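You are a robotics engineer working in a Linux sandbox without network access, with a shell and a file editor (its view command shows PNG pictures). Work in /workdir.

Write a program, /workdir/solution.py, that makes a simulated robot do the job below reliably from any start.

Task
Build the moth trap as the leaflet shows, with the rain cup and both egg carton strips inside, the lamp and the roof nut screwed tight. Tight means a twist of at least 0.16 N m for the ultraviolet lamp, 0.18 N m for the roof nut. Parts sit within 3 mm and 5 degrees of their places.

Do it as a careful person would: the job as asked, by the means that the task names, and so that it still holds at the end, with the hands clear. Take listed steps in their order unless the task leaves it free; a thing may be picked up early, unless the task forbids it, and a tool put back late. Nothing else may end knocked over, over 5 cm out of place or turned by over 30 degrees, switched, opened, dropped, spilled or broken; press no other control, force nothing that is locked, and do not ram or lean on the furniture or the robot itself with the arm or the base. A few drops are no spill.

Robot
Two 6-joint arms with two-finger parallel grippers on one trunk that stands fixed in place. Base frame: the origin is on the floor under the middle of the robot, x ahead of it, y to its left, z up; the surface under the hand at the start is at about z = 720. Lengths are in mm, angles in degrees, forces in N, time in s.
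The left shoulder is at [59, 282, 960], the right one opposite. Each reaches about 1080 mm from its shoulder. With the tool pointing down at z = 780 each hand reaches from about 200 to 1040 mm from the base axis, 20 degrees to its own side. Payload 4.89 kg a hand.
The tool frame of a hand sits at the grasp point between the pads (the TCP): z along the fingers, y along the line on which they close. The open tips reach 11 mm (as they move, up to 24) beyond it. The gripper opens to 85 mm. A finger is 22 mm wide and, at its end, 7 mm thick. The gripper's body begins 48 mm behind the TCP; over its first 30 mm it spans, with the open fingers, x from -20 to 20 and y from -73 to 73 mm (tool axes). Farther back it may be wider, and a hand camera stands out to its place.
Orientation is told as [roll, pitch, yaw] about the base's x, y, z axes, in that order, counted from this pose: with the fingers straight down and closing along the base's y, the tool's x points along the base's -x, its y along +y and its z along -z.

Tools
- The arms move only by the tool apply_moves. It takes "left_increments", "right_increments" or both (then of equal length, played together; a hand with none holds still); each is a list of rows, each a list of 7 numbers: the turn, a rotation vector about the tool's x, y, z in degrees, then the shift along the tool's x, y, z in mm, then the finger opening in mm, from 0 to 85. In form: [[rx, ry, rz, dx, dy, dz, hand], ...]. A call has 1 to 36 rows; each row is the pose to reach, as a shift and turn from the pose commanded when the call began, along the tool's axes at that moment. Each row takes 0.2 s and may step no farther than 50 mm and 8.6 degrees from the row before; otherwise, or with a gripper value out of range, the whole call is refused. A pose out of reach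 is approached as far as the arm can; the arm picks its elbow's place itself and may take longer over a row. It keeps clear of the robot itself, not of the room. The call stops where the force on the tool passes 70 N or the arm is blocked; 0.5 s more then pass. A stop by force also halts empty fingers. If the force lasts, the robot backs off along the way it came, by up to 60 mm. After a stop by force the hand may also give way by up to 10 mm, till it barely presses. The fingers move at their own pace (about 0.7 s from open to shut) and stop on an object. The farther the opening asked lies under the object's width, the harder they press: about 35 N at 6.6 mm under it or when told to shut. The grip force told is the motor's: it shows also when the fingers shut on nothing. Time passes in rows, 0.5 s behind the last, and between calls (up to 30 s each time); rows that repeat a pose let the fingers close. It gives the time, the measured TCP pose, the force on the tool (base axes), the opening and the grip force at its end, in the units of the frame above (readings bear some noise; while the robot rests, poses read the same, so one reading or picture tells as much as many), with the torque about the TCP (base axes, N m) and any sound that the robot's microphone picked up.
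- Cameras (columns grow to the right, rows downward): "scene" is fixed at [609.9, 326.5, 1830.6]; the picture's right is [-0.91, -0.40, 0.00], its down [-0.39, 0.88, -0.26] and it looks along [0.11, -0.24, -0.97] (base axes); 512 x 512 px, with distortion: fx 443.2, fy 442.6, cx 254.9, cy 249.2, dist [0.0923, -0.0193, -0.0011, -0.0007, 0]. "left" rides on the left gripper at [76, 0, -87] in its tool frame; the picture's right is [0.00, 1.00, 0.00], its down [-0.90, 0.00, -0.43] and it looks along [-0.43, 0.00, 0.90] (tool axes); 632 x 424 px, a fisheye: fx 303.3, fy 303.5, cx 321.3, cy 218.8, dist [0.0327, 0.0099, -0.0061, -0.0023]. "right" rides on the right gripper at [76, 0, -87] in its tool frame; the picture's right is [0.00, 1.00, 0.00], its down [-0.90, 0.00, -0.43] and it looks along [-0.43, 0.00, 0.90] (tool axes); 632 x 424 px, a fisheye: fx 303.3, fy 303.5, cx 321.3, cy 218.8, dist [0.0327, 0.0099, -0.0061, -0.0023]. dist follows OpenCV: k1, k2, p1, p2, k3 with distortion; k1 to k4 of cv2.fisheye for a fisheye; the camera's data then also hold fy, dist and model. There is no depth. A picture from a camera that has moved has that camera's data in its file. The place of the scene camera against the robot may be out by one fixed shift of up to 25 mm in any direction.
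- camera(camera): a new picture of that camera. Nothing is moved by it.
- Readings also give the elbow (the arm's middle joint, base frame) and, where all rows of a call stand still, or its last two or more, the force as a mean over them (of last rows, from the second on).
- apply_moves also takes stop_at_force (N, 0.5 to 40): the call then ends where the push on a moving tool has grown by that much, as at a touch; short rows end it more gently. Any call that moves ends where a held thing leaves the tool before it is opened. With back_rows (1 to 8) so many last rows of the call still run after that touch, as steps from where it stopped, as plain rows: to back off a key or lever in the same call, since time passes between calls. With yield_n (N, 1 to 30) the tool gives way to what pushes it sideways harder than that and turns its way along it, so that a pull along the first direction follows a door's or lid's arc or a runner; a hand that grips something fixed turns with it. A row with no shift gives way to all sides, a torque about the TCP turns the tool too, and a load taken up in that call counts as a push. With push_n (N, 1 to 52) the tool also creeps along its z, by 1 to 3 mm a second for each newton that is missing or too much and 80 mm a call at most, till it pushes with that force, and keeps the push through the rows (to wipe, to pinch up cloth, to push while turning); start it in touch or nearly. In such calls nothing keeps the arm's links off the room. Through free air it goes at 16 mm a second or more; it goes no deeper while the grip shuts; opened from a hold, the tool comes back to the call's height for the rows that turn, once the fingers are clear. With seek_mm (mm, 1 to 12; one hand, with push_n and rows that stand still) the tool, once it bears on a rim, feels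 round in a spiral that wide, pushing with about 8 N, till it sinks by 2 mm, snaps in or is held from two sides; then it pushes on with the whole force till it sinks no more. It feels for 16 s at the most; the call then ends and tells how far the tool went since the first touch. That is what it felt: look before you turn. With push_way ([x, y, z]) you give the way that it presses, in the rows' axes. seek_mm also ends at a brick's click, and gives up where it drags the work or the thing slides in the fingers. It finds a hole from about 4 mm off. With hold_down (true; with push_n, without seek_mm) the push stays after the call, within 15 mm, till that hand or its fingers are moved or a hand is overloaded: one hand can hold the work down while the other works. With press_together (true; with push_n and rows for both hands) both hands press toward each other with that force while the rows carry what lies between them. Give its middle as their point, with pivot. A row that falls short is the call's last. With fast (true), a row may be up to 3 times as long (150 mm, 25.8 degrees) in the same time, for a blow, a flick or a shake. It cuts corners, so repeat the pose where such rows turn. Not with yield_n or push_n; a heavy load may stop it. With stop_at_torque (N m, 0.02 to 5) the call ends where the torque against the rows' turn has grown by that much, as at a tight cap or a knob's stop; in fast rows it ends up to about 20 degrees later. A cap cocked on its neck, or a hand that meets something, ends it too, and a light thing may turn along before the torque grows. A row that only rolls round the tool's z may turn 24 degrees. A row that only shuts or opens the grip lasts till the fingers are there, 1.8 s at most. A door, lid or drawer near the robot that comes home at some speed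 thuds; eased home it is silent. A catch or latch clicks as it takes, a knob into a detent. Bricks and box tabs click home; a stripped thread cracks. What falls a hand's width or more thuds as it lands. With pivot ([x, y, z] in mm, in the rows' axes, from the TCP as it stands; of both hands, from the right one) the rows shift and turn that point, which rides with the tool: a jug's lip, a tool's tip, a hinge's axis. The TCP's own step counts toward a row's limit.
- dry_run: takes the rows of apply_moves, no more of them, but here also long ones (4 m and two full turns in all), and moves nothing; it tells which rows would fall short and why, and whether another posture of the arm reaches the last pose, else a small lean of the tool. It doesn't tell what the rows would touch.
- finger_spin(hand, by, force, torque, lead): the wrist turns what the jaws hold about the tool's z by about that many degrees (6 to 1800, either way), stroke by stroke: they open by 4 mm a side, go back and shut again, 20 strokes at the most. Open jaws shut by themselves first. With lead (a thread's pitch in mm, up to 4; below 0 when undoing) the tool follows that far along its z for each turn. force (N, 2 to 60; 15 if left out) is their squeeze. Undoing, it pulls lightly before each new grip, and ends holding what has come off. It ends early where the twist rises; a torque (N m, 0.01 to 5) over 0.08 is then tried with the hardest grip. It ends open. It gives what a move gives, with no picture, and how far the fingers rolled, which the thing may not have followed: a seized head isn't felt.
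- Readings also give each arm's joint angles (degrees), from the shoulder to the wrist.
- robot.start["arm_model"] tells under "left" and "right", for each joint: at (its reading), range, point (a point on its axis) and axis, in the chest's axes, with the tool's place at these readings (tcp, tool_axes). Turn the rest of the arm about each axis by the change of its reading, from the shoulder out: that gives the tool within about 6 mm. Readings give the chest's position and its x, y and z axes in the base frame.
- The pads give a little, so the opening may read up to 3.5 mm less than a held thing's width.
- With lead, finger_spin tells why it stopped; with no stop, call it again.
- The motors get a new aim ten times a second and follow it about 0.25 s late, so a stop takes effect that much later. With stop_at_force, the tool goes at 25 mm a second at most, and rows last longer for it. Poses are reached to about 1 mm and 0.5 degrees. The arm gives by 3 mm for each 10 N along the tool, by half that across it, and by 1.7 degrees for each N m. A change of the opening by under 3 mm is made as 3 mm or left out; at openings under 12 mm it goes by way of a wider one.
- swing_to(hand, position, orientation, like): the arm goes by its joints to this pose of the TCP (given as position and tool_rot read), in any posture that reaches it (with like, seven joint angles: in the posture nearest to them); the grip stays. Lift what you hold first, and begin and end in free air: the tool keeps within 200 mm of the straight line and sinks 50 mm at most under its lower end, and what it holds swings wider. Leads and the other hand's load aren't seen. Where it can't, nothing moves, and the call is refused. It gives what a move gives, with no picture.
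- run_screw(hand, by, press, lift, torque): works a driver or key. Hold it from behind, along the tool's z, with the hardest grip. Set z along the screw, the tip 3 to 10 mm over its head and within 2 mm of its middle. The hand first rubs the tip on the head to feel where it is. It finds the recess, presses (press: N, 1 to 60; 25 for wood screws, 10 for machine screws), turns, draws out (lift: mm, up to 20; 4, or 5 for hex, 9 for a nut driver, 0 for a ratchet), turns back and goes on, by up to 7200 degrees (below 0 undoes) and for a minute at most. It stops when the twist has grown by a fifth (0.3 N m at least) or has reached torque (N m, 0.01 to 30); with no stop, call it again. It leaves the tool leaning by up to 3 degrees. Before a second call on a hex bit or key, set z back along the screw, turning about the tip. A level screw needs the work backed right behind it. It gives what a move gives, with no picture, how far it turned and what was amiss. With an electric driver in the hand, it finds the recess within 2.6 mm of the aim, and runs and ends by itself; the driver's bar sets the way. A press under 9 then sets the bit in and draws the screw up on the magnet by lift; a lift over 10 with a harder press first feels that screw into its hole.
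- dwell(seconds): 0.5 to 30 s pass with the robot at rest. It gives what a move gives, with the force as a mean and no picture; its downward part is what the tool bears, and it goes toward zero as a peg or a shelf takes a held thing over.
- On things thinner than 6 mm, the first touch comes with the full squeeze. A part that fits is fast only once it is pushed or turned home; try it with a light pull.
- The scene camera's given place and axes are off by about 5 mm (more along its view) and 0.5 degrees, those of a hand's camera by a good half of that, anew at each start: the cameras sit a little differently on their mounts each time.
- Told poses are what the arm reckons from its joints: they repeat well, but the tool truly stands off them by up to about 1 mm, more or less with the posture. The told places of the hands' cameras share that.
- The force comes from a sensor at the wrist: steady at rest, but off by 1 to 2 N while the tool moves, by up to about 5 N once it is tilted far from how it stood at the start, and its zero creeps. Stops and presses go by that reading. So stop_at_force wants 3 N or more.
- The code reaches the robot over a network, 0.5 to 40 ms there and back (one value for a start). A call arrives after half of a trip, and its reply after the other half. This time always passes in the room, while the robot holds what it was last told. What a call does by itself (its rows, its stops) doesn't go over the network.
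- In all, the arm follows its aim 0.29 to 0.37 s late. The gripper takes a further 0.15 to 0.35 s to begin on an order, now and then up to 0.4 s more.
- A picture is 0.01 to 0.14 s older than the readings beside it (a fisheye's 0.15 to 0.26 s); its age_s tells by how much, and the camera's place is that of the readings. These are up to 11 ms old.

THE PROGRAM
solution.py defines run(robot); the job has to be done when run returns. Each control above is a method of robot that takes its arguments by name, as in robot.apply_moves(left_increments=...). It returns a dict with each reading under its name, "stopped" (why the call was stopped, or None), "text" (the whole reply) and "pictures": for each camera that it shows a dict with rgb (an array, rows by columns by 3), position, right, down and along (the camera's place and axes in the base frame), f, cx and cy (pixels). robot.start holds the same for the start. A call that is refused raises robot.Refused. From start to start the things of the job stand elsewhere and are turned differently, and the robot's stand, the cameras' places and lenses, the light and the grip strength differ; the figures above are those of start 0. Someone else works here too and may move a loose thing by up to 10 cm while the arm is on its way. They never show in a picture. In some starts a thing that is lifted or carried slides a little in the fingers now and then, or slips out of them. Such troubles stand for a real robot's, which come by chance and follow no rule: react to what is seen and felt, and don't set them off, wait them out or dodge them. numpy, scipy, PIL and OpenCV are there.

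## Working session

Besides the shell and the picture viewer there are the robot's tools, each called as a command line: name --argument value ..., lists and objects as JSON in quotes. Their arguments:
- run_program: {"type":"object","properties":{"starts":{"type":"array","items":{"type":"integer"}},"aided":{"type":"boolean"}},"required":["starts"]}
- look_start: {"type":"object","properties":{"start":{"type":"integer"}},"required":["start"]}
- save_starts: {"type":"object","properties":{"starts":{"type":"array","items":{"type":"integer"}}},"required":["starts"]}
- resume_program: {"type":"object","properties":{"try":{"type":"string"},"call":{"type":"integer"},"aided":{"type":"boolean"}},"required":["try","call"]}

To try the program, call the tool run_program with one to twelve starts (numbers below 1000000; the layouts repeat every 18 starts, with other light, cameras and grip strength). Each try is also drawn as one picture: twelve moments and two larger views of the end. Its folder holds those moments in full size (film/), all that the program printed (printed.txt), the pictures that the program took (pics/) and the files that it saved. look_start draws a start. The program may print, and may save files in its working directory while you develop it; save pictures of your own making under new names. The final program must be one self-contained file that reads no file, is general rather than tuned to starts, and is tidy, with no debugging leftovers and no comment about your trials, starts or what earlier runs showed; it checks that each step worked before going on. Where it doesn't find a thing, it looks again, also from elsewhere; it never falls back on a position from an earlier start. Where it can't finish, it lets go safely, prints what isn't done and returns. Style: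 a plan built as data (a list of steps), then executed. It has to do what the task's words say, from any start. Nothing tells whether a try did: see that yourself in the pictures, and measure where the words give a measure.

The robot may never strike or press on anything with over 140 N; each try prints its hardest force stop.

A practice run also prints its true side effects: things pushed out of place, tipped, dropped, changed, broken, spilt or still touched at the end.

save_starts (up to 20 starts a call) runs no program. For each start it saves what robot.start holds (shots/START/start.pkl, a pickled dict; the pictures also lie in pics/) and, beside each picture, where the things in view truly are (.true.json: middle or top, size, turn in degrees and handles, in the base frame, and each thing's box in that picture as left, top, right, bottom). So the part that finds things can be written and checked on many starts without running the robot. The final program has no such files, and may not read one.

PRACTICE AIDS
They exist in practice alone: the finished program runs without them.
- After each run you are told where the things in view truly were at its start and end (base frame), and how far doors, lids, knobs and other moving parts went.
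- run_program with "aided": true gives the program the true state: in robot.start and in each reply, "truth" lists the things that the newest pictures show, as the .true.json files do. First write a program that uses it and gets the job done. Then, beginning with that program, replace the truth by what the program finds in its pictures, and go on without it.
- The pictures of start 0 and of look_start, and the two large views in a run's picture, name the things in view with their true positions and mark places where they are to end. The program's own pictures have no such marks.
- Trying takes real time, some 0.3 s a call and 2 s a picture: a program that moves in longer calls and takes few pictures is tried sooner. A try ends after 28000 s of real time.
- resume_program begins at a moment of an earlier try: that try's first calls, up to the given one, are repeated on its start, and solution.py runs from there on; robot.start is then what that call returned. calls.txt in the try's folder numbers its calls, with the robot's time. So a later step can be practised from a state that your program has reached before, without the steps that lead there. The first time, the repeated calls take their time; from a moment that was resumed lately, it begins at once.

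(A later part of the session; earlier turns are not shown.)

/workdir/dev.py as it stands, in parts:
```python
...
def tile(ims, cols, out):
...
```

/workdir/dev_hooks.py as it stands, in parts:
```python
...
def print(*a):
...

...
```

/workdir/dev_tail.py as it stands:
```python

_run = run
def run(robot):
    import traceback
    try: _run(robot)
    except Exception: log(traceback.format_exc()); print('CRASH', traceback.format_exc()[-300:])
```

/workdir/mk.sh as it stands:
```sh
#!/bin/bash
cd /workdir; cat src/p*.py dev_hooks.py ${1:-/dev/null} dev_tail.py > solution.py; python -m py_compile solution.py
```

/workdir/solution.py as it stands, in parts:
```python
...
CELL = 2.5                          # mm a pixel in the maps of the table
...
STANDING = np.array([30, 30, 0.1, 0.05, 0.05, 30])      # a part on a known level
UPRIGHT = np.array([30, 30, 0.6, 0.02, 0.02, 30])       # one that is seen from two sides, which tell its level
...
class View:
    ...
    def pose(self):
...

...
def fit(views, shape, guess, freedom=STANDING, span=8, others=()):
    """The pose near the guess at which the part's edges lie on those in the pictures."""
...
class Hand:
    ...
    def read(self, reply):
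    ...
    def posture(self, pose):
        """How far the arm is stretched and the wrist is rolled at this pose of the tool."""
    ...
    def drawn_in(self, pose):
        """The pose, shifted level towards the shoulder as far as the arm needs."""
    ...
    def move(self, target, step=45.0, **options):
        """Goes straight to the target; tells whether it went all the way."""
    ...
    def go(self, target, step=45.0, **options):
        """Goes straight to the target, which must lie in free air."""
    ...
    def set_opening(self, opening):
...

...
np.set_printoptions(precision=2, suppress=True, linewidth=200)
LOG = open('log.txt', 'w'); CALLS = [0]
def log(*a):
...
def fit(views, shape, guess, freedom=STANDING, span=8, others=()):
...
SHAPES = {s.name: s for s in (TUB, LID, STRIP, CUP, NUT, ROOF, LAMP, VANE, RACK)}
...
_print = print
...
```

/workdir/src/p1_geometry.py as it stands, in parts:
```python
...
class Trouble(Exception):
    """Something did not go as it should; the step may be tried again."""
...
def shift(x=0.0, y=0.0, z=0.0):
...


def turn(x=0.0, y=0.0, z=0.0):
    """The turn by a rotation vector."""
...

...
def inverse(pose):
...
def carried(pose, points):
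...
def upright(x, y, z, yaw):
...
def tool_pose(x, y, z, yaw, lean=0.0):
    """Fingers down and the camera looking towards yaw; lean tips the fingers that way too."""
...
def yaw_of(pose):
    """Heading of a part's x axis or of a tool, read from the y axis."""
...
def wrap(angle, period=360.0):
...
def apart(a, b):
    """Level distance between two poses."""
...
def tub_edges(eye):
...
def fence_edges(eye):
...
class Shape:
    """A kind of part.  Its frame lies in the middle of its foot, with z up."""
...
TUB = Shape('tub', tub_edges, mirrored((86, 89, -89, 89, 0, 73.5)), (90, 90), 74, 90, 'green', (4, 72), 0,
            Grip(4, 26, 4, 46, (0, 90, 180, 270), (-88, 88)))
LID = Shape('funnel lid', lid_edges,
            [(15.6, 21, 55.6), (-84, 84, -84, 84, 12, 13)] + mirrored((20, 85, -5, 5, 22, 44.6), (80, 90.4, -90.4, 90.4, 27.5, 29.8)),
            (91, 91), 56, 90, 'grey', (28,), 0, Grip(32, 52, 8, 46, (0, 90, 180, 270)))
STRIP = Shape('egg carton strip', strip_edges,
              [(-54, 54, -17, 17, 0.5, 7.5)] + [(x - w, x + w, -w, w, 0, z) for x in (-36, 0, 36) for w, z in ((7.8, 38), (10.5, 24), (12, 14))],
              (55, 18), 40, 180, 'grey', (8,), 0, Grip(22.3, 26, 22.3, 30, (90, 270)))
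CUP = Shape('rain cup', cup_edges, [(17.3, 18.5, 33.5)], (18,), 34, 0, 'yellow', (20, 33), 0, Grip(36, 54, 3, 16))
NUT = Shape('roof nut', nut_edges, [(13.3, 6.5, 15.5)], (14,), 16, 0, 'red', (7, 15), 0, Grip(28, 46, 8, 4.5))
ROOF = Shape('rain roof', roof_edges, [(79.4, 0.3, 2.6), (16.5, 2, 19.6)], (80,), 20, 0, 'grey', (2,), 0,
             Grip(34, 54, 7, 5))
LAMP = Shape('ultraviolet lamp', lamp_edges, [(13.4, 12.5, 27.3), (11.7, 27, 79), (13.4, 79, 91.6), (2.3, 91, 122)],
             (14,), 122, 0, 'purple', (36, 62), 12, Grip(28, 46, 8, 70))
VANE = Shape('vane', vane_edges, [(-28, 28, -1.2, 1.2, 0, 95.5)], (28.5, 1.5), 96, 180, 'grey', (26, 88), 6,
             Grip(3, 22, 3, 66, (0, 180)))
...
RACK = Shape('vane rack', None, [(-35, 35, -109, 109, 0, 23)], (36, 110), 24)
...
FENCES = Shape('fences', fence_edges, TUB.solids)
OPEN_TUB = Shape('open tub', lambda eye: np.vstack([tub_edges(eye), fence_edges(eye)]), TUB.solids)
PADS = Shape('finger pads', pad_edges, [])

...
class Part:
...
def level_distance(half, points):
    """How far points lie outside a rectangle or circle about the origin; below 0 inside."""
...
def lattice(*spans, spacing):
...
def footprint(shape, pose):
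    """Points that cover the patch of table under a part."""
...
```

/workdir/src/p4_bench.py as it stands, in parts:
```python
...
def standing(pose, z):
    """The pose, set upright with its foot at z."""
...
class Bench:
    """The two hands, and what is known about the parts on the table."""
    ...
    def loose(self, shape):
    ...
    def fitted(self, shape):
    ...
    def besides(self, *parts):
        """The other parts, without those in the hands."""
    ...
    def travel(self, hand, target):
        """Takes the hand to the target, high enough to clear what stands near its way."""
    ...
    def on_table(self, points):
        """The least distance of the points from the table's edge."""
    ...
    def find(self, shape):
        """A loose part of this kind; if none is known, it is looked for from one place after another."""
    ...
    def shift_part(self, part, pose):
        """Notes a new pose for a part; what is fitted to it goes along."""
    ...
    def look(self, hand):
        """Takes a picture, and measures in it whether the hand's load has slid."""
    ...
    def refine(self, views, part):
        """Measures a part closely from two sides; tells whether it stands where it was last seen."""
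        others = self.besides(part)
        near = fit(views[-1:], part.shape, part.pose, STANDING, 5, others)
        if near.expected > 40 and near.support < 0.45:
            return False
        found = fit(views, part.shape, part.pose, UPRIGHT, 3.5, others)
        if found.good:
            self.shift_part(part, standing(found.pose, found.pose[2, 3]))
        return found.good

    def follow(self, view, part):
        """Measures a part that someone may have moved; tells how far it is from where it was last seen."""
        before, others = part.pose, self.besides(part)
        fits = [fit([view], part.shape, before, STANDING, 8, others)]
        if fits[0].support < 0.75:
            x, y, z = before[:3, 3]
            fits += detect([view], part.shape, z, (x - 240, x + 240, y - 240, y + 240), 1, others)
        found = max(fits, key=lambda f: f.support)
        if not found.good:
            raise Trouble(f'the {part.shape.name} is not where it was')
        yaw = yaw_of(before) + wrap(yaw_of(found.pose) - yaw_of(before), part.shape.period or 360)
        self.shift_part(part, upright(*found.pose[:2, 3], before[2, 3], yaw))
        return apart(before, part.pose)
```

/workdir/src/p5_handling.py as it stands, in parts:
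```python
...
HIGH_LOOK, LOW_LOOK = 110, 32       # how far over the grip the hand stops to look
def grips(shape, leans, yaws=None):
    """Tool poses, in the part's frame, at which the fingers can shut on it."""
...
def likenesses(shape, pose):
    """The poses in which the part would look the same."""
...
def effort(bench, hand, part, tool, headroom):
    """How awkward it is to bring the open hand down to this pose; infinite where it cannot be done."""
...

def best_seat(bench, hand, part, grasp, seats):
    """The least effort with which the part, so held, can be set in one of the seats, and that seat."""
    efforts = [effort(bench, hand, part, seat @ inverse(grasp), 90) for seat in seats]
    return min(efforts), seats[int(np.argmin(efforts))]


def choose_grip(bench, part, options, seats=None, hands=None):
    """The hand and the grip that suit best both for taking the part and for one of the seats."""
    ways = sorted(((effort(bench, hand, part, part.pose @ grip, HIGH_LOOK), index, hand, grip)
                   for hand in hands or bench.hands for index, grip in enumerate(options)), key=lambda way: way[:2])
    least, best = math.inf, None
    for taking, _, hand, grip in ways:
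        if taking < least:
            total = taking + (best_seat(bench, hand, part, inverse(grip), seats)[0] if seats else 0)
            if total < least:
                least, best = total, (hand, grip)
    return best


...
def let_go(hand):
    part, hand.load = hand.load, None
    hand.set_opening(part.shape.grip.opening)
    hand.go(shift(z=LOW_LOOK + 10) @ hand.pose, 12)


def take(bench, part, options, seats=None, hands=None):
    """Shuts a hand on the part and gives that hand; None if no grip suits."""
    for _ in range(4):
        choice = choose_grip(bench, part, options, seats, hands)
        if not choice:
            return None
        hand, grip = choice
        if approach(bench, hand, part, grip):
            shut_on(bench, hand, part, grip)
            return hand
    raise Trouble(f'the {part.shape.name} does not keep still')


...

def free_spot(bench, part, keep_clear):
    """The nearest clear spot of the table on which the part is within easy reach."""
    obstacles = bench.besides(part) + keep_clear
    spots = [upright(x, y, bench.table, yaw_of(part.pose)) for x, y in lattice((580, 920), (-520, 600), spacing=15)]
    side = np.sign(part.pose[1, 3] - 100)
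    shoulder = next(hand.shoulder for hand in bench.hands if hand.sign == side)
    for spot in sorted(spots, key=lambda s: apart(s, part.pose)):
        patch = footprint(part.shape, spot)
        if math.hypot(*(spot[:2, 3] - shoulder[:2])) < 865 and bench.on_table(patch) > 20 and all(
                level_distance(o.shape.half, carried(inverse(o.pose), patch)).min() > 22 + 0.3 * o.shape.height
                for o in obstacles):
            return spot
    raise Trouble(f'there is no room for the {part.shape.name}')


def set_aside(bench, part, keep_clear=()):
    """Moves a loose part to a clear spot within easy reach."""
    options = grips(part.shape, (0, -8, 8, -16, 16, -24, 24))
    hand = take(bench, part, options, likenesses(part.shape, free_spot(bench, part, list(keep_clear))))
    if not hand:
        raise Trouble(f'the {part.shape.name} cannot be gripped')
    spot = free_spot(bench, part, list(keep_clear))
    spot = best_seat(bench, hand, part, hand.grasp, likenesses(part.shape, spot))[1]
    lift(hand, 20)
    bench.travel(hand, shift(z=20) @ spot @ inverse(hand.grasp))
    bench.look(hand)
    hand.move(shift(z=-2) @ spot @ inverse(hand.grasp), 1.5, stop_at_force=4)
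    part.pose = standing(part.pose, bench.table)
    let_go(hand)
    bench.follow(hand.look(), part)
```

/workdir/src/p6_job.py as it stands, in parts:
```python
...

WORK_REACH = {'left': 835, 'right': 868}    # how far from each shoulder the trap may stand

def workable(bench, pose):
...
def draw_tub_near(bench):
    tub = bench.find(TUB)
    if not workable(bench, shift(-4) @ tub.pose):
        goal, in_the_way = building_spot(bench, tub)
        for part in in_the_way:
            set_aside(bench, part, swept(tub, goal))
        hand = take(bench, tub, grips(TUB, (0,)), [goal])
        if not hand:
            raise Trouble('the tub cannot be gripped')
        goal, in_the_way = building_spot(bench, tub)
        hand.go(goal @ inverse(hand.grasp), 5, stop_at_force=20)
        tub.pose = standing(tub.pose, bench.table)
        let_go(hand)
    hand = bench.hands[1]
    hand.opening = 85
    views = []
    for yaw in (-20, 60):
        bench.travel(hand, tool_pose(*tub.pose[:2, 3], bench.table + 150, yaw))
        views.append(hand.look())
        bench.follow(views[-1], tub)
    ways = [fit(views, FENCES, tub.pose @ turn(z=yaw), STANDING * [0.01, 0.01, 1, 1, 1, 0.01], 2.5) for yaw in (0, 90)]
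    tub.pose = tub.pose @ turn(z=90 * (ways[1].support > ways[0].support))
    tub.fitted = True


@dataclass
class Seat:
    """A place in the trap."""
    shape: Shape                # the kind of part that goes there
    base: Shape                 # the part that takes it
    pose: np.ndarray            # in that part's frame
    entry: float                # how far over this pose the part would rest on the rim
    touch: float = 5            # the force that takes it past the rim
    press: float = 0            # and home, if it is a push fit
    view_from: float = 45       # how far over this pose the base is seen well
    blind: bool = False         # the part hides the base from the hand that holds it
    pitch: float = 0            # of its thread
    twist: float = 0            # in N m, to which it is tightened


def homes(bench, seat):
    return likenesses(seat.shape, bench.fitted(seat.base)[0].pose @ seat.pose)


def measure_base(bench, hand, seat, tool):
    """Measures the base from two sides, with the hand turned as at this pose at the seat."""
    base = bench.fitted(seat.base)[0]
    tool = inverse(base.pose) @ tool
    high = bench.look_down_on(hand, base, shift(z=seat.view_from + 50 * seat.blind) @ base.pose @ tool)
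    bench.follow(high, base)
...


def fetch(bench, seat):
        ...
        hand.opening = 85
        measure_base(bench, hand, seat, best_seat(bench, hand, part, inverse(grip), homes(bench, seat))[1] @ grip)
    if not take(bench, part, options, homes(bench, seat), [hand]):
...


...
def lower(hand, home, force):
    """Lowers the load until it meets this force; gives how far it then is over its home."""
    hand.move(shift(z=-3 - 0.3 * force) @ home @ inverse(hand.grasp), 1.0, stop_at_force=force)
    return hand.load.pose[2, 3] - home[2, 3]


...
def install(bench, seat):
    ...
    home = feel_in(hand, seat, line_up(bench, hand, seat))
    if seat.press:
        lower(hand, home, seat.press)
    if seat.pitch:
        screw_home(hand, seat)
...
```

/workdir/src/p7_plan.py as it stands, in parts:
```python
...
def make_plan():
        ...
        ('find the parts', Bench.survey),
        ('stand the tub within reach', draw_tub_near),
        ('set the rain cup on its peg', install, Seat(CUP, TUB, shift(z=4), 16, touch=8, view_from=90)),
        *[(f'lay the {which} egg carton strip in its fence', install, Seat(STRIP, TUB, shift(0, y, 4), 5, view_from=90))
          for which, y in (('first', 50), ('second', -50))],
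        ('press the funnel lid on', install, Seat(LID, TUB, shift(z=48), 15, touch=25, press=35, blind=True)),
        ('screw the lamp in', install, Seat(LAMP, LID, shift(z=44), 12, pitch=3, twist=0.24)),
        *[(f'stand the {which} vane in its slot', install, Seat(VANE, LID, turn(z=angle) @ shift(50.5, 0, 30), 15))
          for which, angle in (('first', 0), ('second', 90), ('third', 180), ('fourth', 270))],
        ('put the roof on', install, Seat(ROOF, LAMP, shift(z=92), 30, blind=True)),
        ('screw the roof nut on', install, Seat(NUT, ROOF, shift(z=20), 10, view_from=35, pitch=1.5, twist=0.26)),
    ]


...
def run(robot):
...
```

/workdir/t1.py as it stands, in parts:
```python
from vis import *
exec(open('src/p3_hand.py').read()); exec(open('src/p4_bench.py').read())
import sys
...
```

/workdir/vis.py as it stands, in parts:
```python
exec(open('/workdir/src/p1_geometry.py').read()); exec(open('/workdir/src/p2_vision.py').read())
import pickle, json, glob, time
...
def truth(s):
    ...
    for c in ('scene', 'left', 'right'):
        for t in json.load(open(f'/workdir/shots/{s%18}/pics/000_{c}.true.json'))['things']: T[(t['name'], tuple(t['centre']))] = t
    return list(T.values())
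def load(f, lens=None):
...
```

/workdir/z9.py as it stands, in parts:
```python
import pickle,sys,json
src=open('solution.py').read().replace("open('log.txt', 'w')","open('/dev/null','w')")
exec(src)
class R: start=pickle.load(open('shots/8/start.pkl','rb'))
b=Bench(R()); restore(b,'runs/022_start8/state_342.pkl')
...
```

View /workdir/v/m.png

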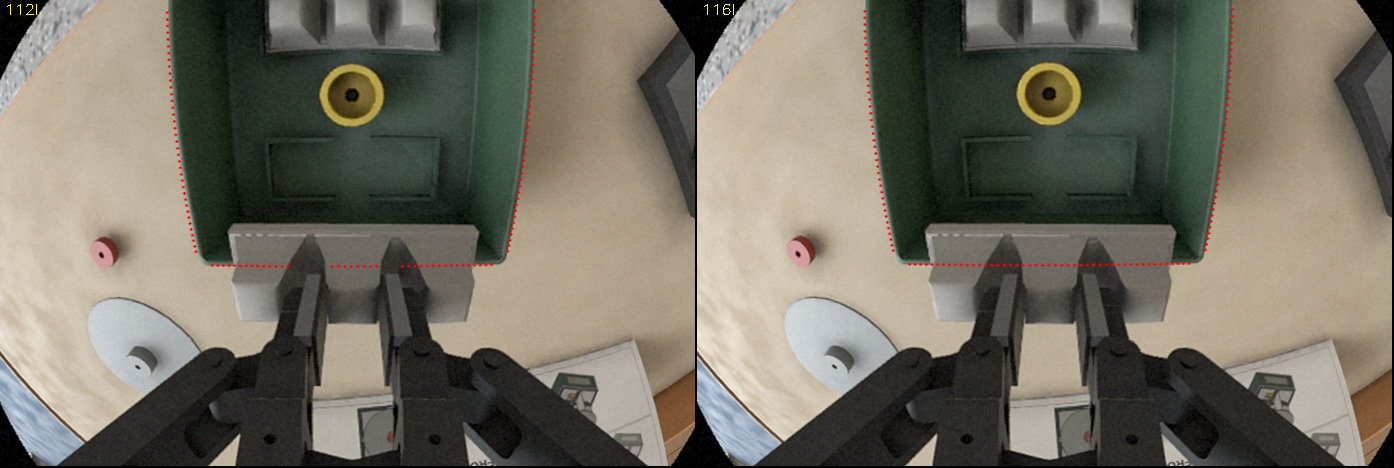

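```bash
cd /workdir && python - <<'E'
import re
s=open('src/p1_geometry.py').read()
s=s.replace("OPEN_TUB = Shape('open tub', lambda eye: np.vstack([tub_edges(eye), fence_edges(eye)]), TUB.solids)\n","")
open('src/p1_geometry.py','w').write(s)

s=open('src/p4_bench.py').read()
s=s.replace("near = fit(views[-1:], part.shape, part.pose, STANDING, 5, others)","near = fit(views[-1:], part.shape, part.pose, UPRIGHT, 5, others)")
s=s.replace("fits = [fit([view], part.shape, before, STANDING, 8, others)]","fits = [fit([view], part.shape, before, UPRIGHT, 8, others)]")
open('src/p4_bench.py','w').write(s)

s=open('src/p5_handling.py').read()
s=s.replace('''def best_seat(bench, hand, part, grasp, seats):
    """The least effort with which the part, so held, can be set in one of the seats, and that seat."""
    efforts = [effort(bench, hand, part, seat @ inverse(grasp), 90) for seat in seats]
    return min(efforts), seats[int(np.argmin(efforts))]


def choose_grip(bench, part, options, seats=None, hands=None):
    """The hand and the grip that suit best both for taking the part and for one of the seats."""
''','''@dataclass
class Goal:
    """Where a part is to be put."""
    pose: np.ndarray
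    headroom: float = 45        # from how far over it the part comes down


def best_pose(bench, hand, part, grasp, goal):
    """The least effort with which the part, so held, can be put at the goal, and its pose then."""
    poses = likenesses(part.shape, goal.pose)
    efforts = [effort(bench, hand, part, pose @ inverse(grasp), goal.headroom) for pose in poses]
    return min(efforts), poses[int(np.argmin(efforts))]


def choose_grip(bench, part, options, goal, hands=None):
    """The hand and the grip that suit best both for taking the part and for putting it at the goal."""
''')
s=s.replace("total = taking + (best_seat(bench, hand, part, inverse(grip), seats)[0] if seats else 0)","total = taking + best_pose(bench, hand, part, inverse(grip), goal)[0]")
s=s.replace("def take(bench, part, options, seats=None, hands=None):","def take(bench, part, options, goal, hands=None):")
s=s.replace("choice = choose_grip(bench, part, options, seats, hands)","choice = choose_grip(bench, part, options, goal, hands)")
s=s.replace("hand = take(bench, part, options, likenesses(part.shape, free_spot(bench, part, list(keep_clear))))","hand = take(bench, part, options, Goal(free_spot(bench, part, list(keep_clear))))")
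s=s.replace("""    spot = free_spot(bench, part, list(keep_clear))
    spot = best_seat(bench, hand, part, hand.grasp, likenesses(part.shape, spot))[1]
""","""    spot = best_pose(bench, hand, part, hand.grasp, Goal(free_spot(bench, part, list(keep_clear))))[1]
""")
s=s.replace("""    hand.set_opening(part.shape.grip.opening)
    hand.go(shift(z=LOW_LOOK + 10) @ hand.pose, 12)
""","""    hand.set_opening(part.shape.grip.opening)
    if part.shape is VANE:
        hand.set_opening(6)         # the pads stand it upright if it leans in its slot
    hand.go(shift(z=LOW_LOOK + 10) @ hand.pose, 8)
""")
open('src/p5_handling.py','w').write(s)

s=open('src/p6_job.py').read()
a=s.index("WORK_REACH"); b=s.index("@dataclass\nclass Seat")
s=s[:a]+'''def workable(bench, pose, reach):
    """Whether a tub at this pose is near enough to the shoulders of the arms that will bring these kinds of parts."""
    def distance(hand, place):
        return math.hypot(*(place[:2, 3] - hand.shoulder[:2]))
    return all(distance(min(bench.hands, key=lambda hand: distance(hand, part.pose)), pose) <= most
               for shape, most in reach.items() for part in bench.loose(shape))


def swept(tub, goal):
    """The tub at stations along its way to the goal."""
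    way, swing = (goal - tub.pose)[:3, 3], wrap(yaw_of(goal) - yaw_of(tub.pose))
    return [Part(TUB, shift(*(share * way)) @ tub.pose @ turn(z=share * swing)) for share in (0.25, 0.5, 0.75, 1)]


def building_spot(bench, tub, reach):
    """A workable spot for the tub, with the least to be cleared away; and what that is."""
    others = [part for part in bench.besides(tub) if not part.fitted]
    patches = [footprint(part.shape, part.pose) for part in others]
    points, firsts = np.vstack(patches), np.cumsum([0] + [len(patch) for patch in patches[:-1]])
    penalty = np.array([{RACK: 1e6, VANE: 1e6, LAMP: 1e6, LID: 300, ROOF: 140}.get(part.shape, 100) for part in others])
    least, best = 1e6, None
    for x, y, swing in lattice((685, 880), (-130, 170), (-45, 45), spacing=15):
        goal = upright(x, y, tub.pose[2, 3], yaw_of(tub.pose) + swing)
        if not workable(bench, goal, reach) or bench.on_table(footprint(TUB, goal)) < 15:
            continue
        distances = [level_distance(TUB.half, carried(inverse(station.pose), points)) for station in swept(tub, goal)]
        room = np.minimum.reduceat(np.min(distances, axis=0), firsts)
        final_room = np.minimum.reduceat(distances[-1], firsts)
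        blocked = (room < 6) | (final_room < 14)
        cost = penalty @ blocked + 0.15 * apart(goal, tub.pose) + 0.25 * abs(swing) - final_room[~blocked].min(initial=40)
        if cost < least:
            least, best = cost, (goal, [part for part, block in zip(others, blocked) if block])
    if not best:
        raise Trouble('there is no room for the tub within reach')
    return best


def draw_tub_near(bench, reach):
    """Slides the tub to where the arms can work on it, clearing its way first."""
    tub = bench.find(TUB) if not bench.fitted(TUB) else bench.fitted(TUB)[0]
    tub.fitted = True
    for _ in range(3):
        if workable(bench, shift(-3) @ tub.pose, reach):
            return
        goal, in_the_way = building_spot(bench, tub, reach)
        for part in in_the_way:
            set_aside(bench, part, swept(tub, goal))
        hand = take(bench, tub, grips(TUB, (0,)), Goal(goal))
        if not hand:
            raise Trouble('the tub cannot be gripped')
        start = tub.pose
        goal, in_the_way = building_spot(bench, tub, reach)
        if not in_the_way:
            hand.move(goal @ inverse(hand.grasp), 5, stop_at_force=20)
        end = standing(tub.pose, start[2, 3])
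        let_go(hand)
        tub.pose = start
        bench.shift_part(tub, end)
    raise Trouble('the tub does not come within reach')


def find_fences(bench):
    """Looks into the tub to tell which way its fences run."""
    tub = bench.fitted(TUB)[0]
    hand = min(bench.hands, key=lambda hand: hand.posture(tool_pose(*tub.pose[:3, 3], 0))[0])
    hand.opening, views = 85, []
    for yaw in (20, -60):
        bench.travel(hand, hand.drawn_in(tool_pose(*tub.pose[:2, 3], bench.table + 150, yaw * hand.sign)))
        views.append(hand.look())
        bench.follow(views[-1], tub)
    ways = [fit(views, FENCES, tub.pose @ turn(z=yaw), STANDING * [0.01, 0.01, 1, 1, 1, 0.01], 2.5) for yaw in (0, 90)]
    tub.pose = tub.pose @ turn(z=90 * (ways[1].support > ways[0].support))


'''+s[b:]
s=s.replace('''    view_from: float = 45       # how far over this pose the base is seen well
''','''    headroom: float = 45        # how far over this pose the part is clear of the trap
''').replace("seat.view_from","seat.headroom")
s=s.replace('''def homes(bench, seat):
    return likenesses(seat.shape, bench.fitted(seat.base)[0].pose @ seat.pose)
''','''def goal_of(bench, seat):
    return Goal(bench.fitted(seat.base)[0].pose @ seat.pose, seat.headroom)
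''').replace("homes(bench, seat)","goal_of(bench, seat)").replace("best_seat(","best_pose(")
s=s.replace("hand.move(shift(z=-3 - 0.3 * force) @ home","hand.move(shift(z=-7 - 0.3 * force) @ home")
s=s.replace("""    if seat.press:
        lower(hand, home, seat.press)
""","""    if seat.press:
        lower(hand, home, seat.press)
""")
s=s.replace("    hand.opening = 85\n    views = [hand.look(), bench.look_down_on","    views = [hand.look()]\n    hand.opening = 85\n    views += [bench.look_down_on")
open('src/p6_job.py','w').write(s)
s=open('src/p7_plan.py').read()
s=s.replace("view_from=90","headroom=90").replace("view_from=35","headroom=30").replace("shift(50.5, 0, 30), 15))","shift(50.5, 0, 30), 15, press=8, headroom=155))")
s=s.replace("touch=25, press=35, blind=True","touch=38, blind=True")
s=s.replace("""        ('stand the tub within reach', draw_tub_near),
""","""        ('bring the tub within reach', draw_tub_near, {CUP: 880, STRIP: 845}),
        ('find its fences', find_fences),
""").replace("""        ('press the funnel""","""        ('bring the tub nearer', draw_tub_near, {LID: 860, LAMP: 850, VANE: 795, ROOF: 866, NUT: 866}),
        ('press the funnel""")
open('src/p7_plan.py','w').write(s)
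E
./mk.sh; cat > z10.py <<'E'
import pickle,sys,json
src=open('solution.py').read().replace("open('log.txt', 'w')","open('/dev/null','w')")
exec(src)
def truth(s):
    T = {}
    for c in ('scene', 'left', 'right'):
        for t in json.load(open(f'/workdir/shots/{s%18}/pics/000_{c}.true.json'))['things']: T[(t['name'], tuple(t['centre']))] = t
    return list(T.values())
class R: start=pickle.load(open('shots/8/start.pkl','rb'))
for s in map(int,sys.argv[1:]):
    b=Bench(R()); T=truth(s)
    for t in T:
        for sh in SHAPES.values():
            if t['name'].endswith(sh.name): b.parts.append(Part(sh,upright(*t['centre'][:2],720+sh.stands,t['yaw']+90*(sh in (VANE,RACK)))))
    x=(np.arange(300)+.5)*CELL+450; b.table_room=np.tile((x-580).clip(0)[:,None],(1,600))
    tub=b.loose(TUB)[0]; tub.fitted=True; out=f'{s} {tub.pose[:2,3]}'
    for reach in ({CUP: 880, STRIP: 845},{LID: 860, LAMP: 850, VANE: 795, ROOF: 866, NUT: 866}):
        if not workable(b,tub.pose,reach):
            try:
                g,w=building_spot(b,tub,reach); out+=f' -> {g[:2,3]} {wrap(yaw_of(g)-yaw_of(tub.pose)):.0f} {[p.shape.name for p in w]}'
                for p in w: p.pose=free_spot(b,p,swept(tub,g))
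                out+=' grip' if choose_grip(b,tub,grips(TUB,(0,)),Goal(g)) else ' NOGRIP'
                tub.pose=g
            except Trouble as e: out+=str(e)
        else: out+=' stays'
        b.parts=[p for p in b.parts if p.shape not in (CUP,STRIP)]
    _print(out)
E
python z10.py 0 1 2 3 4 5 6 7 8 & python z10.py 9 10 11 12 13 14 15 16 17 > /tmp/o; wait; cat /tmp/o
```

```text
0 [901. 143.] -> [715. 110.] 30 ['egg carton strip'] grip stays
1 [ 921. -117.] -> [ 850. -130.] 0 ['rain roof']there is no room for the rain roof -> [700. -40.] 0 ['rain roof'] grip
2 [838.  19.] -> [805. -25.] -30 [] grip -> [745.  20.] 0 [] grip
3 [893. -29.] -> [820. -55.] 0 ['egg carton strip'] grip -> [745.  20.] 0 [] grip
4 [858.  44.] -> [790.   5.] 0 [] grip -> [730.   5.] 0 [] grip
5 [876. 148.] -> [715. 110.] -30 [] grip stays
6 [941.  82.] -> [760.  35.] -15 ['egg carton strip'] grip -> [760.  50.] 0 [] grip
7 [901.  98.] -> [715. 110.] -30 [] grip stays
8 [759. 114.] -> [730.  80.] 0 [] grip stays
9 [831.  65.] -> [790.   5.] -15 [] grip -> [760.  50.] -15 [] grip
10 [817.  61.] -> [775.  20.] -15 [] grip -> [745.  35.] 0 [] grip
11 [858. 113.] -> [730.  80.] 0 ['egg carton strip'] grip stays
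12 [694.  74.] stays stays
13 [836.  14.] -> [790.   5.] 0 [] grip -> [745.  20.] 0 [] grip
14 [841.  78.] -> [775.  20.] -15 [] grip -> [745.  20.] 0 [] grip
15 [835. 176.] -> [715. 110.] 0 [] grip stays
16 [909. 115.] -> [745.  50.] -30 ['egg carton strip'] grip stays
17 [829.  29.] -> [775.  20.] 15 [] grip -> [745.  20.] 0 [] grip
```

```bash
cd /workdir && cat > z9.py <<'E'
from vis import *
import sys
for s in (1,0,6): print(s,[(t['name'][-4:],*map(int,t['centre'][:2]),int(t['yaw'])) for t in truth(s) if t['name']!='vane'])
import glob
ims=[]
for d in ('022_start3','022_start8'):
    st=pickle.load(open(sorted(glob.glob(f'runs/{d}/state_*.pkl'))[0],'rb')); r=st['room']; m=r>5
    print(d,[(450+2.5*np.flatnonzero(m[:,j])[[0,-1]]).tolist() for j in range(60,560,80) if m[:,j].any()],[(-700+2.5*np.flatnonzero(m[i])[[0,-1]]).tolist() for i in (80,140,200)])
E
python z9.py
```

```text
1 [(' tub', 921, -117, 92), ('trip', 882, -370, -74), ('trip', 736, -341, 117), (' cup', 627, -355, -87), (' lid', 836, 225, 94), ('roof', 686, -113, 120), ('lamp', 665, 114, -94), (' nut', 752, -448, 49), ('rack', 671, 202, -94)]
0 [(' tub', 901, 143, 57), ('trip', 726, 158, -110), ('trip', 986, -271, 92), (' cup', 678, -334, -7), (' lid', 906, 423, -10), ('roof', 780, -104, -88), ('lamp', 702, 337, -97), (' nut', 855, -316, 81), ('rack', 712, 424, -97)]
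6 [(' tub', 941, 82, 169), ('trip', 659, 3, 142), ('trip', 838, -313, -154), (' cup', 632, -314, -72), (' lid', 904, 360, -76), ('roof', 916, -164, -11), ('lamp', 637, 182, -104), (' nut', 697, -433, 18), ('rack', 659, 267, -104)]
022_start3 [[622.5, 1197.5], [622.5, 1197.5], [620.0, 1045.0], [617.5, 1097.5], [510.0, 1172.5], [617.5, 1197.5], [620.0, 1107.5]] [[-645.0, 740.0], [-642.5, 750.0], [-670.0, 657.5]]
022_start8 [[572.5, 1197.5], [567.5, 1197.5], [567.5, 1027.5], [542.5, 1037.5], [547.5, 1085.0], [480.0, 1140.0]] [[-505.0, 797.5], [-505.0, 797.5], [-507.5, 797.5]]
```

look_start --start 1

```text
time_s: 0.0
left_position: [595.2, 171.8, 1069.5]
left_tool_rot: [0.0, 0.0, 0.0]
left_force: [0.0, 0.0, 0.0]
left_torque: [0.0, 0.0, 0.0]
left_finger_gap: 85.1
left_finger_force: 0.0
left_joint angles: [11.8, 11.9, 0.0, 87.5, 99.5, 90.0, 11.8]
left_elbow: [145.0, 394.9, 1375.9]
right_position: [563.2, -342.4, 1029.2]
right_tool_rot: [0.0, 0.0, 0.0]
right_force: [0.0, 0.0, 0.0]
right_torque: [0.0, 0.0, 0.0]
right_finger_gap: 85.1
right_finger_force: 0.2
right_joint angles: [-6.5, 2.2, 0.0, 104.7, 106.9, 90.0, -6.5]
right_elbow: [76.9, -415.0, 1385.0]
chest position: [0.0, -0.2, 960.1]
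chest axes: [[1.0, 0.0, 0.0], [0.0, 1.0, 0.0], [0.0, 0.0, 1.0]]
pictures: runs/023_start1/pics/000_scene.png, runs/023_start1/pics/000_right.png, runs/023_start1/pics/000_left.png
```

View /workdir/runs/023_start1/pics/000_scene.png

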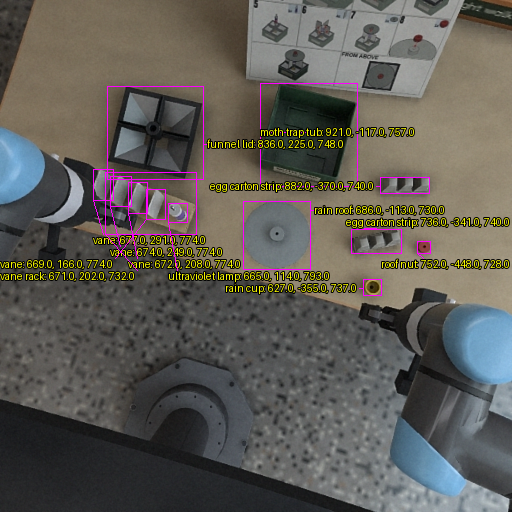

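```bash
cd /workdir && python - <<'E'
s=open('src/p5_handling.py').read()
a=s.index("def free_spot"); b=s.index("def set_aside")
s=s[:a]+'''def free_spot(bench, part, keep_clear=()):
    """A clear spot of the table, near the part and within easy reach."""
    obstacles = bench.besides(part) + list(keep_clear)
    shoulder = min((hand.shoulder for hand in bench.hands), key=lambda s: math.hypot(*(part.pose[:2, 3] - s[:2])))
    least, best = math.inf, None
    for x, y in lattice((580, 940), (-560, 620), spacing=15):
        spot, reach = upright(x, y, bench.table, yaw_of(part.pose)), math.hypot(x - shoulder[0], y - shoulder[1])
        cost = 0.1 * apart(spot, part.pose) + 2 * max(0, reach - 850)
        if reach > 895 or cost > least:
            continue
        patch = footprint(part.shape, spot)
        room = min([bench.on_table(patch) + 10] + [
            level_distance(o.shape.half, carried(inverse(o.pose), patch)).min() - 0.15 * o.shape.height for o in obstacles])
        cost += 3 * max(0, 32 - room)
        if room > 11 and cost < least:
            least, best = cost, spot
    if best is None:
        raise Trouble(f'there is no room for the {part.shape.name}')
    return best


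'''+s[b:]
s=s.replace("list(keep_clear))))","keep_clear)))")
open('src/p5_handling.py','w').write(s)
s=open('src/p6_job.py').read()
s=s.replace("lattice((685, 880), (-130, 170), (-45, 45), spacing=15)","lattice((685, 880), (-235, 170), (-45, 45), spacing=15)")
s=s.replace("""    if not choose_grip(bench, part, options, goal_of(bench, seat)):
""","""    if not choose_grip(bench, part, options, goal_of(bench, seat)) and not part.shape.stands:
""")
open('src/p6_job.py','w').write(s)
E
grep -n "free_spot" src/p5*; ./mk.sh; python z10.py 0 1 3 & python z10.py 6 11 16 > /tmp/o; wait; cat /tmp/o
```

```text
118:def free_spot(bench, part, keep_clear=()):
142:    hand = take(bench, part, options, Goal(free_spot(bench, part, keep_clear)))
145:    spot = best_pose(bench, hand, part, hand.grasp, Goal(free_spot(bench, part, keep_clear)))[1]
0 [901. 143.] -> [715. 110.] 30 ['egg carton strip'] grip stays
1 [ 921. -117.] -> [ 865. -190.] -15 [] grip -> [700. -40.] 15 ['rain roof'] grip
3 [893. -29.] -> [820. -55.] 0 ['egg carton strip'] grip -> [745.  20.] 0 [] grip
6 [941.  82.] -> [760.  35.] -15 ['egg carton strip'] grip -> [760.  50.] 0 [] grip
11 [858. 113.] -> [730.  80.] 0 ['egg carton strip'] grip stays
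16 [909. 115.] -> [745.  50.] -30 ['egg carton strip'] grip stays
```

run_program --starts '[0,1,2,4,5,6]' --aided true

```text
start 0: the program ran to its end; ended at 956 s after 595 calls; force stops 0; side effects: trap vane is still touched; picture: runs/024_start0/film.png
truly, at the start (base frame, mm): moth trap tub middle [901.0, 143.0, 757.0], turned 57.0 degrees; egg carton strip middle [726.0, 158.0, 740.0], turned -110.0 degrees; egg carton strip middle [986.0, -271.0, 740.0], turned 92.0 degrees; rain cup middle [678.0, -334.0, 737.0], turned -7.0 degrees; funnel lid middle [906.0, 423.0, 748.0], turned -10.0 degrees; vane middle [722.0, 514.0, 774.0], turned -97.0 degrees; vane middle [718.0, 472.0, 774.0], turned -97.0 degrees; vane middle [713.0, 430.0, 774.0], turned -97.0 degrees; vane middle [708.0, 389.0, 774.0], turned -97.0 degrees; rain roof middle [780.0, -104.0, 730.0], turned -88.0 degrees; ultraviolet lamp middle [702.0, 337.0, 793.0], turned -97.0 degrees; roof nut middle [855.0, -316.0, 728.0], turned 81.0 degrees; vane rack middle [712.0, 424.0, 732.0], turned -97.0 degrees
truly, at the end (base frame, mm): moth trap tub middle [758.0, 47.0, 757.0], turned 29.0 degrees; egg carton strip middle [734.0, 91.0, 744.0], turned -151.0 degrees; rain cup middle [758.0, 47.0, 741.0], turned -10.0 degrees; funnel lid middle [759.0, 47.0, 796.0], turned -61.0 degrees; vane middle [784.0, 1.0, 849.0], turned -151.0 degrees; vane middle [714.0, 22.0, 846.0], turned -61.0 degrees; vane middle [734.0, 92.0, 846.0], turned -151.0 degrees; vane middle [805.0, 70.0, 846.0], turned -61.0 degrees; rain roof middle [790.0, -426.0, 730.0], turned -118.0 degrees; ultraviolet lamp middle [759.0, 47.0, 873.0], turned -118.0 degrees; roof nut middle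 [855.0, -316.0, 728.0], turned 81.0 degrees; leaflet middle [1176.0, 172.0, 853.0], turned -89.0 degrees
lay the first egg carton strip in its fence: the egg carton strip slipped out of the fingers
stand the fourth vane in its slot: the vane does not go into its seat
stand the fourth vane in its slot: the vane does not go into its seat
stand the fourth vane in its slot: the vane does not go into its seat
stand the fourth vane in its slot: the vane does not go into its seat

start 1: the program ran to its end; ended at 432 s after 229 calls; force stops 0; side effects: none; picture: runs/024_start1/film.png
truly, at the start (base frame, mm): moth trap tub middle [921.0, -117.0, 757.0], turned 92.0 degrees; egg carton strip middle [882.0, -370.0, 740.0], turned -74.0 degrees; egg carton strip middle [736.0, -341.0, 740.0], turned 117.0 degrees; rain cup middle [627.0, -355.0, 737.0], turned -87.0 degrees; funnel lid middle [836.0, 225.0, 748.0], turned 94.0 degrees; vane middle [677.0, 291.0, 774.0], turned -94.0 degrees; vane middle [674.0, 249.0, 774.0], turned -94.0 degrees; vane middle [672.0, 208.0, 774.0], turned -94.0 degrees; vane middle [669.0, 166.0, 774.0], turned -94.0 degrees; rain roof middle [686.0, -113.0, 730.0], turned 120.0 degrees; ultraviolet lamp middle [665.0, 114.0, 793.0], turned -94.0 degrees; roof nut middle [752.0, -448.0, 728.0], turned 49.0 degrees; vane rack middle [671.0, 202.0, 732.0], turned -94.0 degrees
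truly, at the end (base frame, mm): moth trap tub middle [685.0, -71.0, 757.0], turned 89.0 degrees; egg carton strip middle [737.0, -71.0, 744.0], turned 89.0 degrees; rain cup middle [686.0, -70.0, 741.0], turned -58.0 degrees; funnel lid middle [686.0, -71.0, 796.0], turned 89.0 degrees; vane middle [677.0, 291.0, 774.0], turned -94.0 degrees; vane middle [674.0, 249.0, 774.0], turned -94.0 degrees; vane middle [672.0, 208.0, 774.0], turned -94.0 degrees; vane middle [669.0, 166.0, 774.0], turned -94.0 degrees; rain roof middle [671.0, -351.0, 730.0], turned 94.0 degrees; ultraviolet lamp middle [686.0, -71.0, 873.0], turned -86.0 degrees; roof nut middle [752.0, -448.0, 728.0], turned 49.0 degrees; vane rack middle [671.0, 202.0, 732.0], turned -94.0 degrees
stand the first vane in its slot: the vane has moved out of reach
stand the first vane in its slot: the vane cannot be gripped
stand the first vane in its slot: the vane cannot be gripped
stand the first vane in its slot: the vane cannot be gripped

start 2: the program ran to its end; ended at 844 s after 392 calls; force stops 0; side effects: none; picture: runs/024_start2/film.png
truly, at the start (base frame, mm): moth trap tub middle [838.0, 19.0, 757.0], turned 126.0 degrees; egg carton strip middle [639.0, -27.0, 740.0], turned 11.0 degrees; egg carton strip middle [643.0, -173.0, 740.0], turned 168.0 degrees; rain cup middle [631.0, -355.0, 737.0], turned -146.0 degrees; funnel lid middle [864.0, 323.0, 748.0], turned 31.0 degrees; vane middle [654.0, 368.0, 774.0], turned -80.0 degrees; vane middle [661.0, 327.0, 774.0], turned -80.0 degrees; vane middle [668.0, 285.0, 774.0], turned -80.0 degrees; vane middle [676.0, 244.0, 774.0], turned -80.0 degrees; rain roof middle [816.0, -221.0, 730.0], turned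 179.0 degrees; ultraviolet lamp middle [684.0, 193.0, 793.0], turned -80.0 degrees; roof nut middle [929.0, -291.0, 728.0], turned 171.0 degrees; vane rack middle [669.0, 279.0, 732.0], turned -80.0 degrees
truly, at the end (base frame, mm): moth trap tub middle [746.0, 18.0, 757.0], turned 92.0 degrees; egg carton strip middle [795.0, 20.0, 744.0], turned -87.0 degrees; rain cup middle [746.0, 19.0, 741.0], turned -117.0 degrees; funnel lid middle [747.0, 18.0, 796.0], turned 2.0 degrees; vane middle [749.0, -33.0, 846.0], turned -178.0 degrees; vane middle [695.0, 18.0, 846.0], turned -88.0 degrees; vane middle [745.0, 70.0, 846.0], turned -178.0 degrees; vane middle [798.0, 21.0, 846.0], turned -88.0 degrees; rain roof middle [747.0, 18.0, 914.0], turned -179.0 degrees; ultraviolet lamp middle [747.0, 18.0, 873.0], turned -101.0 degrees; roof nut middle [747.0, 18.0, 932.0], turned -171.0 degrees; vane rack middle [669.0, 279.0, 732.0], turned -80.0 degrees; leaflet middle [1129.0, 151.0, 853.0], turned -83.0 degrees

start 4: the program ran to its end; ended at 647 s after 403 calls; force stops 0; side effects: trap vane is still touched; picture: runs/024_start4/film.png
truly, at the start (base frame, mm): moth trap tub middle [858.0, 44.0, 757.0], turned -76.0 degrees; egg carton strip middle [638.0, 21.0, 740.0], turned 120.0 degrees; egg carton strip middle [655.0, -315.0, 740.0], turned -177.0 degrees; rain cup middle [571.0, -429.0, 737.0], turned 153.0 degrees; funnel lid middle [888.0, 371.0, 748.0], turned 85.0 degrees; vane middle [669.0, 321.0, 774.0], turned -111.0 degrees; vane middle [654.0, 281.0, 774.0], turned -111.0 degrees; vane middle [639.0, 242.0, 774.0], turned -111.0 degrees; vane middle [624.0, 203.0, 774.0], turned -111.0 degrees; rain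 roof middle [832.0, -194.0, 730.0], turned 160.0 degrees; ultraviolet lamp middle [606.0, 154.0, 793.0], turned -111.0 degrees; roof nut middle [651.0, -250.0, 728.0], turned 139.0 degrees; vane rack middle [637.0, 236.0, 732.0], turned -111.0 degrees
truly, at the end (base frame, mm): moth trap tub middle [733.0, 4.0, 757.0], turned -76.0 degrees; egg carton strip middle [783.0, 17.0, 744.0], turned 104.0 degrees; rain cup middle [734.0, 5.0, 741.0], turned -162.0 degrees; funnel lid middle [733.0, 4.0, 796.0], turned 105.0 degrees; vane middle [781.0, 17.0, 856.0], turned -75.0 degrees; vane middle [748.0, -45.0, 846.0], turned -165.0 degrees; vane middle [683.0, -7.0, 846.0], turned -75.0 degrees; vane middle [720.0, 54.0, 846.0], turned -165.0 degrees; rain roof middle [832.0, -194.0, 730.0], turned 160.0 degrees; ultraviolet lamp middle [733.0, 4.0, 873.0], turned -119.0 degrees; roof nut middle [651.0, -250.0, 728.0], turned 139.0 degrees; vane rack middle [637.0, 236.0, 732.0], turned -111.0 degrees; leaflet middle [1094.0, 20.0, 853.0], turned -91.0 degrees
stand the fourth vane in its slot: the vane does not go into its seat
stand the fourth vane in its slot: the left arm fell short of its aim
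stand the fourth vane in its slot: the left arm fell short of its aim
stand the fourth vane in its slot: the left arm fell short of its aim

start 5: the program ran to its end; ended at 824 s after 403 calls; force stops 0; side effects: none; picture: runs/024_start5/film.png
truly, at the start (base frame, mm): moth trap tub middle [876.0, 148.0, 757.0], turned -127.0 degrees; egg carton strip middle [972.0, -155.0, 740.0], turned 49.0 degrees; egg carton strip middle [711.0, -335.0, 740.0], turned 51.0 degrees; rain cup middle [614.0, -25.0, 737.0], turned 68.0 degrees; funnel lid middle [851.0, 514.0, 748.0], turned -56.0 degrees; vane middle [650.0, 558.0, 774.0], turned -94.0 degrees; vane middle [647.0, 516.0, 774.0], turned -94.0 degrees; vane middle [643.0, 475.0, 774.0], turned -94.0 degrees; vane middle [640.0, 433.0, 774.0], turned -94.0 degrees; rain roof middle [810.0, -80.0, 730.0], turned -90.0 degrees; ultraviolet lamp middle [636.0, 381.0, 793.0], turned -94.0 degrees; roof nut middle [946.0, -58.0, 728.0], turned 112.0 degrees; vane rack middle [643.0, 469.0, 732.0], turned -94.0 degrees
truly, at the end (base frame, mm): moth trap tub middle [701.0, 124.0, 757.0], turned -129.0 degrees; rain cup middle [701.0, 125.0, 741.0], turned 87.0 degrees; funnel lid middle [702.0, 125.0, 796.0], turned -129.0 degrees; vane middle [670.0, 84.0, 846.0], turned -39.0 degrees; vane middle [664.0, 159.0, 846.0], turned -129.0 degrees; vane middle [736.0, 163.0, 846.0], turned -39.0 degrees; vane middle [743.0, 92.0, 846.0], turned -129.0 degrees; rain roof middle [702.0, 124.0, 914.0], turned -78.0 degrees; ultraviolet lamp middle [702.0, 125.0, 873.0], turned -129.0 degrees; roof nut middle [702.0, 125.0, 932.0], turned 126.0 degrees; vane rack middle [643.0, 468.0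, 732.0], turned -94.0 degrees

start 6: the program ran to its end; ended at 230 s after 134 calls; force stops 0; side effects: none; picture: runs/024_start6/film.png
truly, at the start (base frame, mm): moth trap tub middle [941.0, 82.0, 757.0], turned 169.0 degrees; egg carton strip middle [659.0, 3.0, 740.0], turned 142.0 degrees; egg carton strip middle [838.0, -313.0, 740.0], turned -154.0 degrees; rain cup middle [632.0, -314.0, 737.0], turned -72.0 degrees; funnel lid middle [904.0, 360.0, 748.0], turned -76.0 degrees; vane middle [681.0, 355.0, 774.0], turned -104.0 degrees; vane middle [671.0, 314.0, 774.0], turned -104.0 degrees; vane middle [660.0, 273.0, 774.0], turned -104.0 degrees; vane middle [650.0, 232.0, 774.0], turned -104.0 degrees; rain roof middle [916.0, -164.0, 730.0], turned -11.0 degrees; ultraviolet lamp middle [637.0, 182.0, 793.0], turned -104.0 degrees; roof nut middle [697.0, -433.0, 728.0], turned 18.0 degrees; vane rack middle [659.0, 267.0, 732.0], turned -104.0 degrees
truly, at the end (base frame, mm): moth trap tub middle [760.0, 35.0, 757.0], turned 154.0 degrees; egg carton strip middle [738.0, -10.0, 744.0], turned 154.0 degrees; egg carton strip middle [758.0, 93.0, 749.0], turned -27.0 degrees; rain cup middle [760.0, 35.0, 741.0], turned -39.0 degrees; funnel lid middle [904.0, 360.0, 748.0], turned -76.0 degrees; vane middle [681.0, 355.0, 774.0], turned -104.0 degrees; vane middle [671.0, 314.0, 774.0], turned -104.0 degrees; vane middle [660.0, 273.0, 774.0], turned -104.0 degrees; vane middle [650.0, 232.0, 774.0], turned -104.0 degrees; rain roof middle [916.0, -164.0, 730.0], turned -11.0 degrees; ultraviolet lamp middle [637.0, 182.0, 793.0], turned -104.0 degrees; roof nut middle [697.0, -433.0, 728.0], turned 18.0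 degrees; vane rack middle [659.0, 267.0, 732.0], turned -104.0 degrees
lay the second egg carton strip in its fence: the egg carton strip slipped out of the fingers
lay the second egg carton strip in its fence: the egg carton strip cannot be gripped
lay the second egg carton strip in its fence: the egg carton strip cannot be gripped
lay the second egg carton strip in its fence: the egg carton strip cannot be gripped
```

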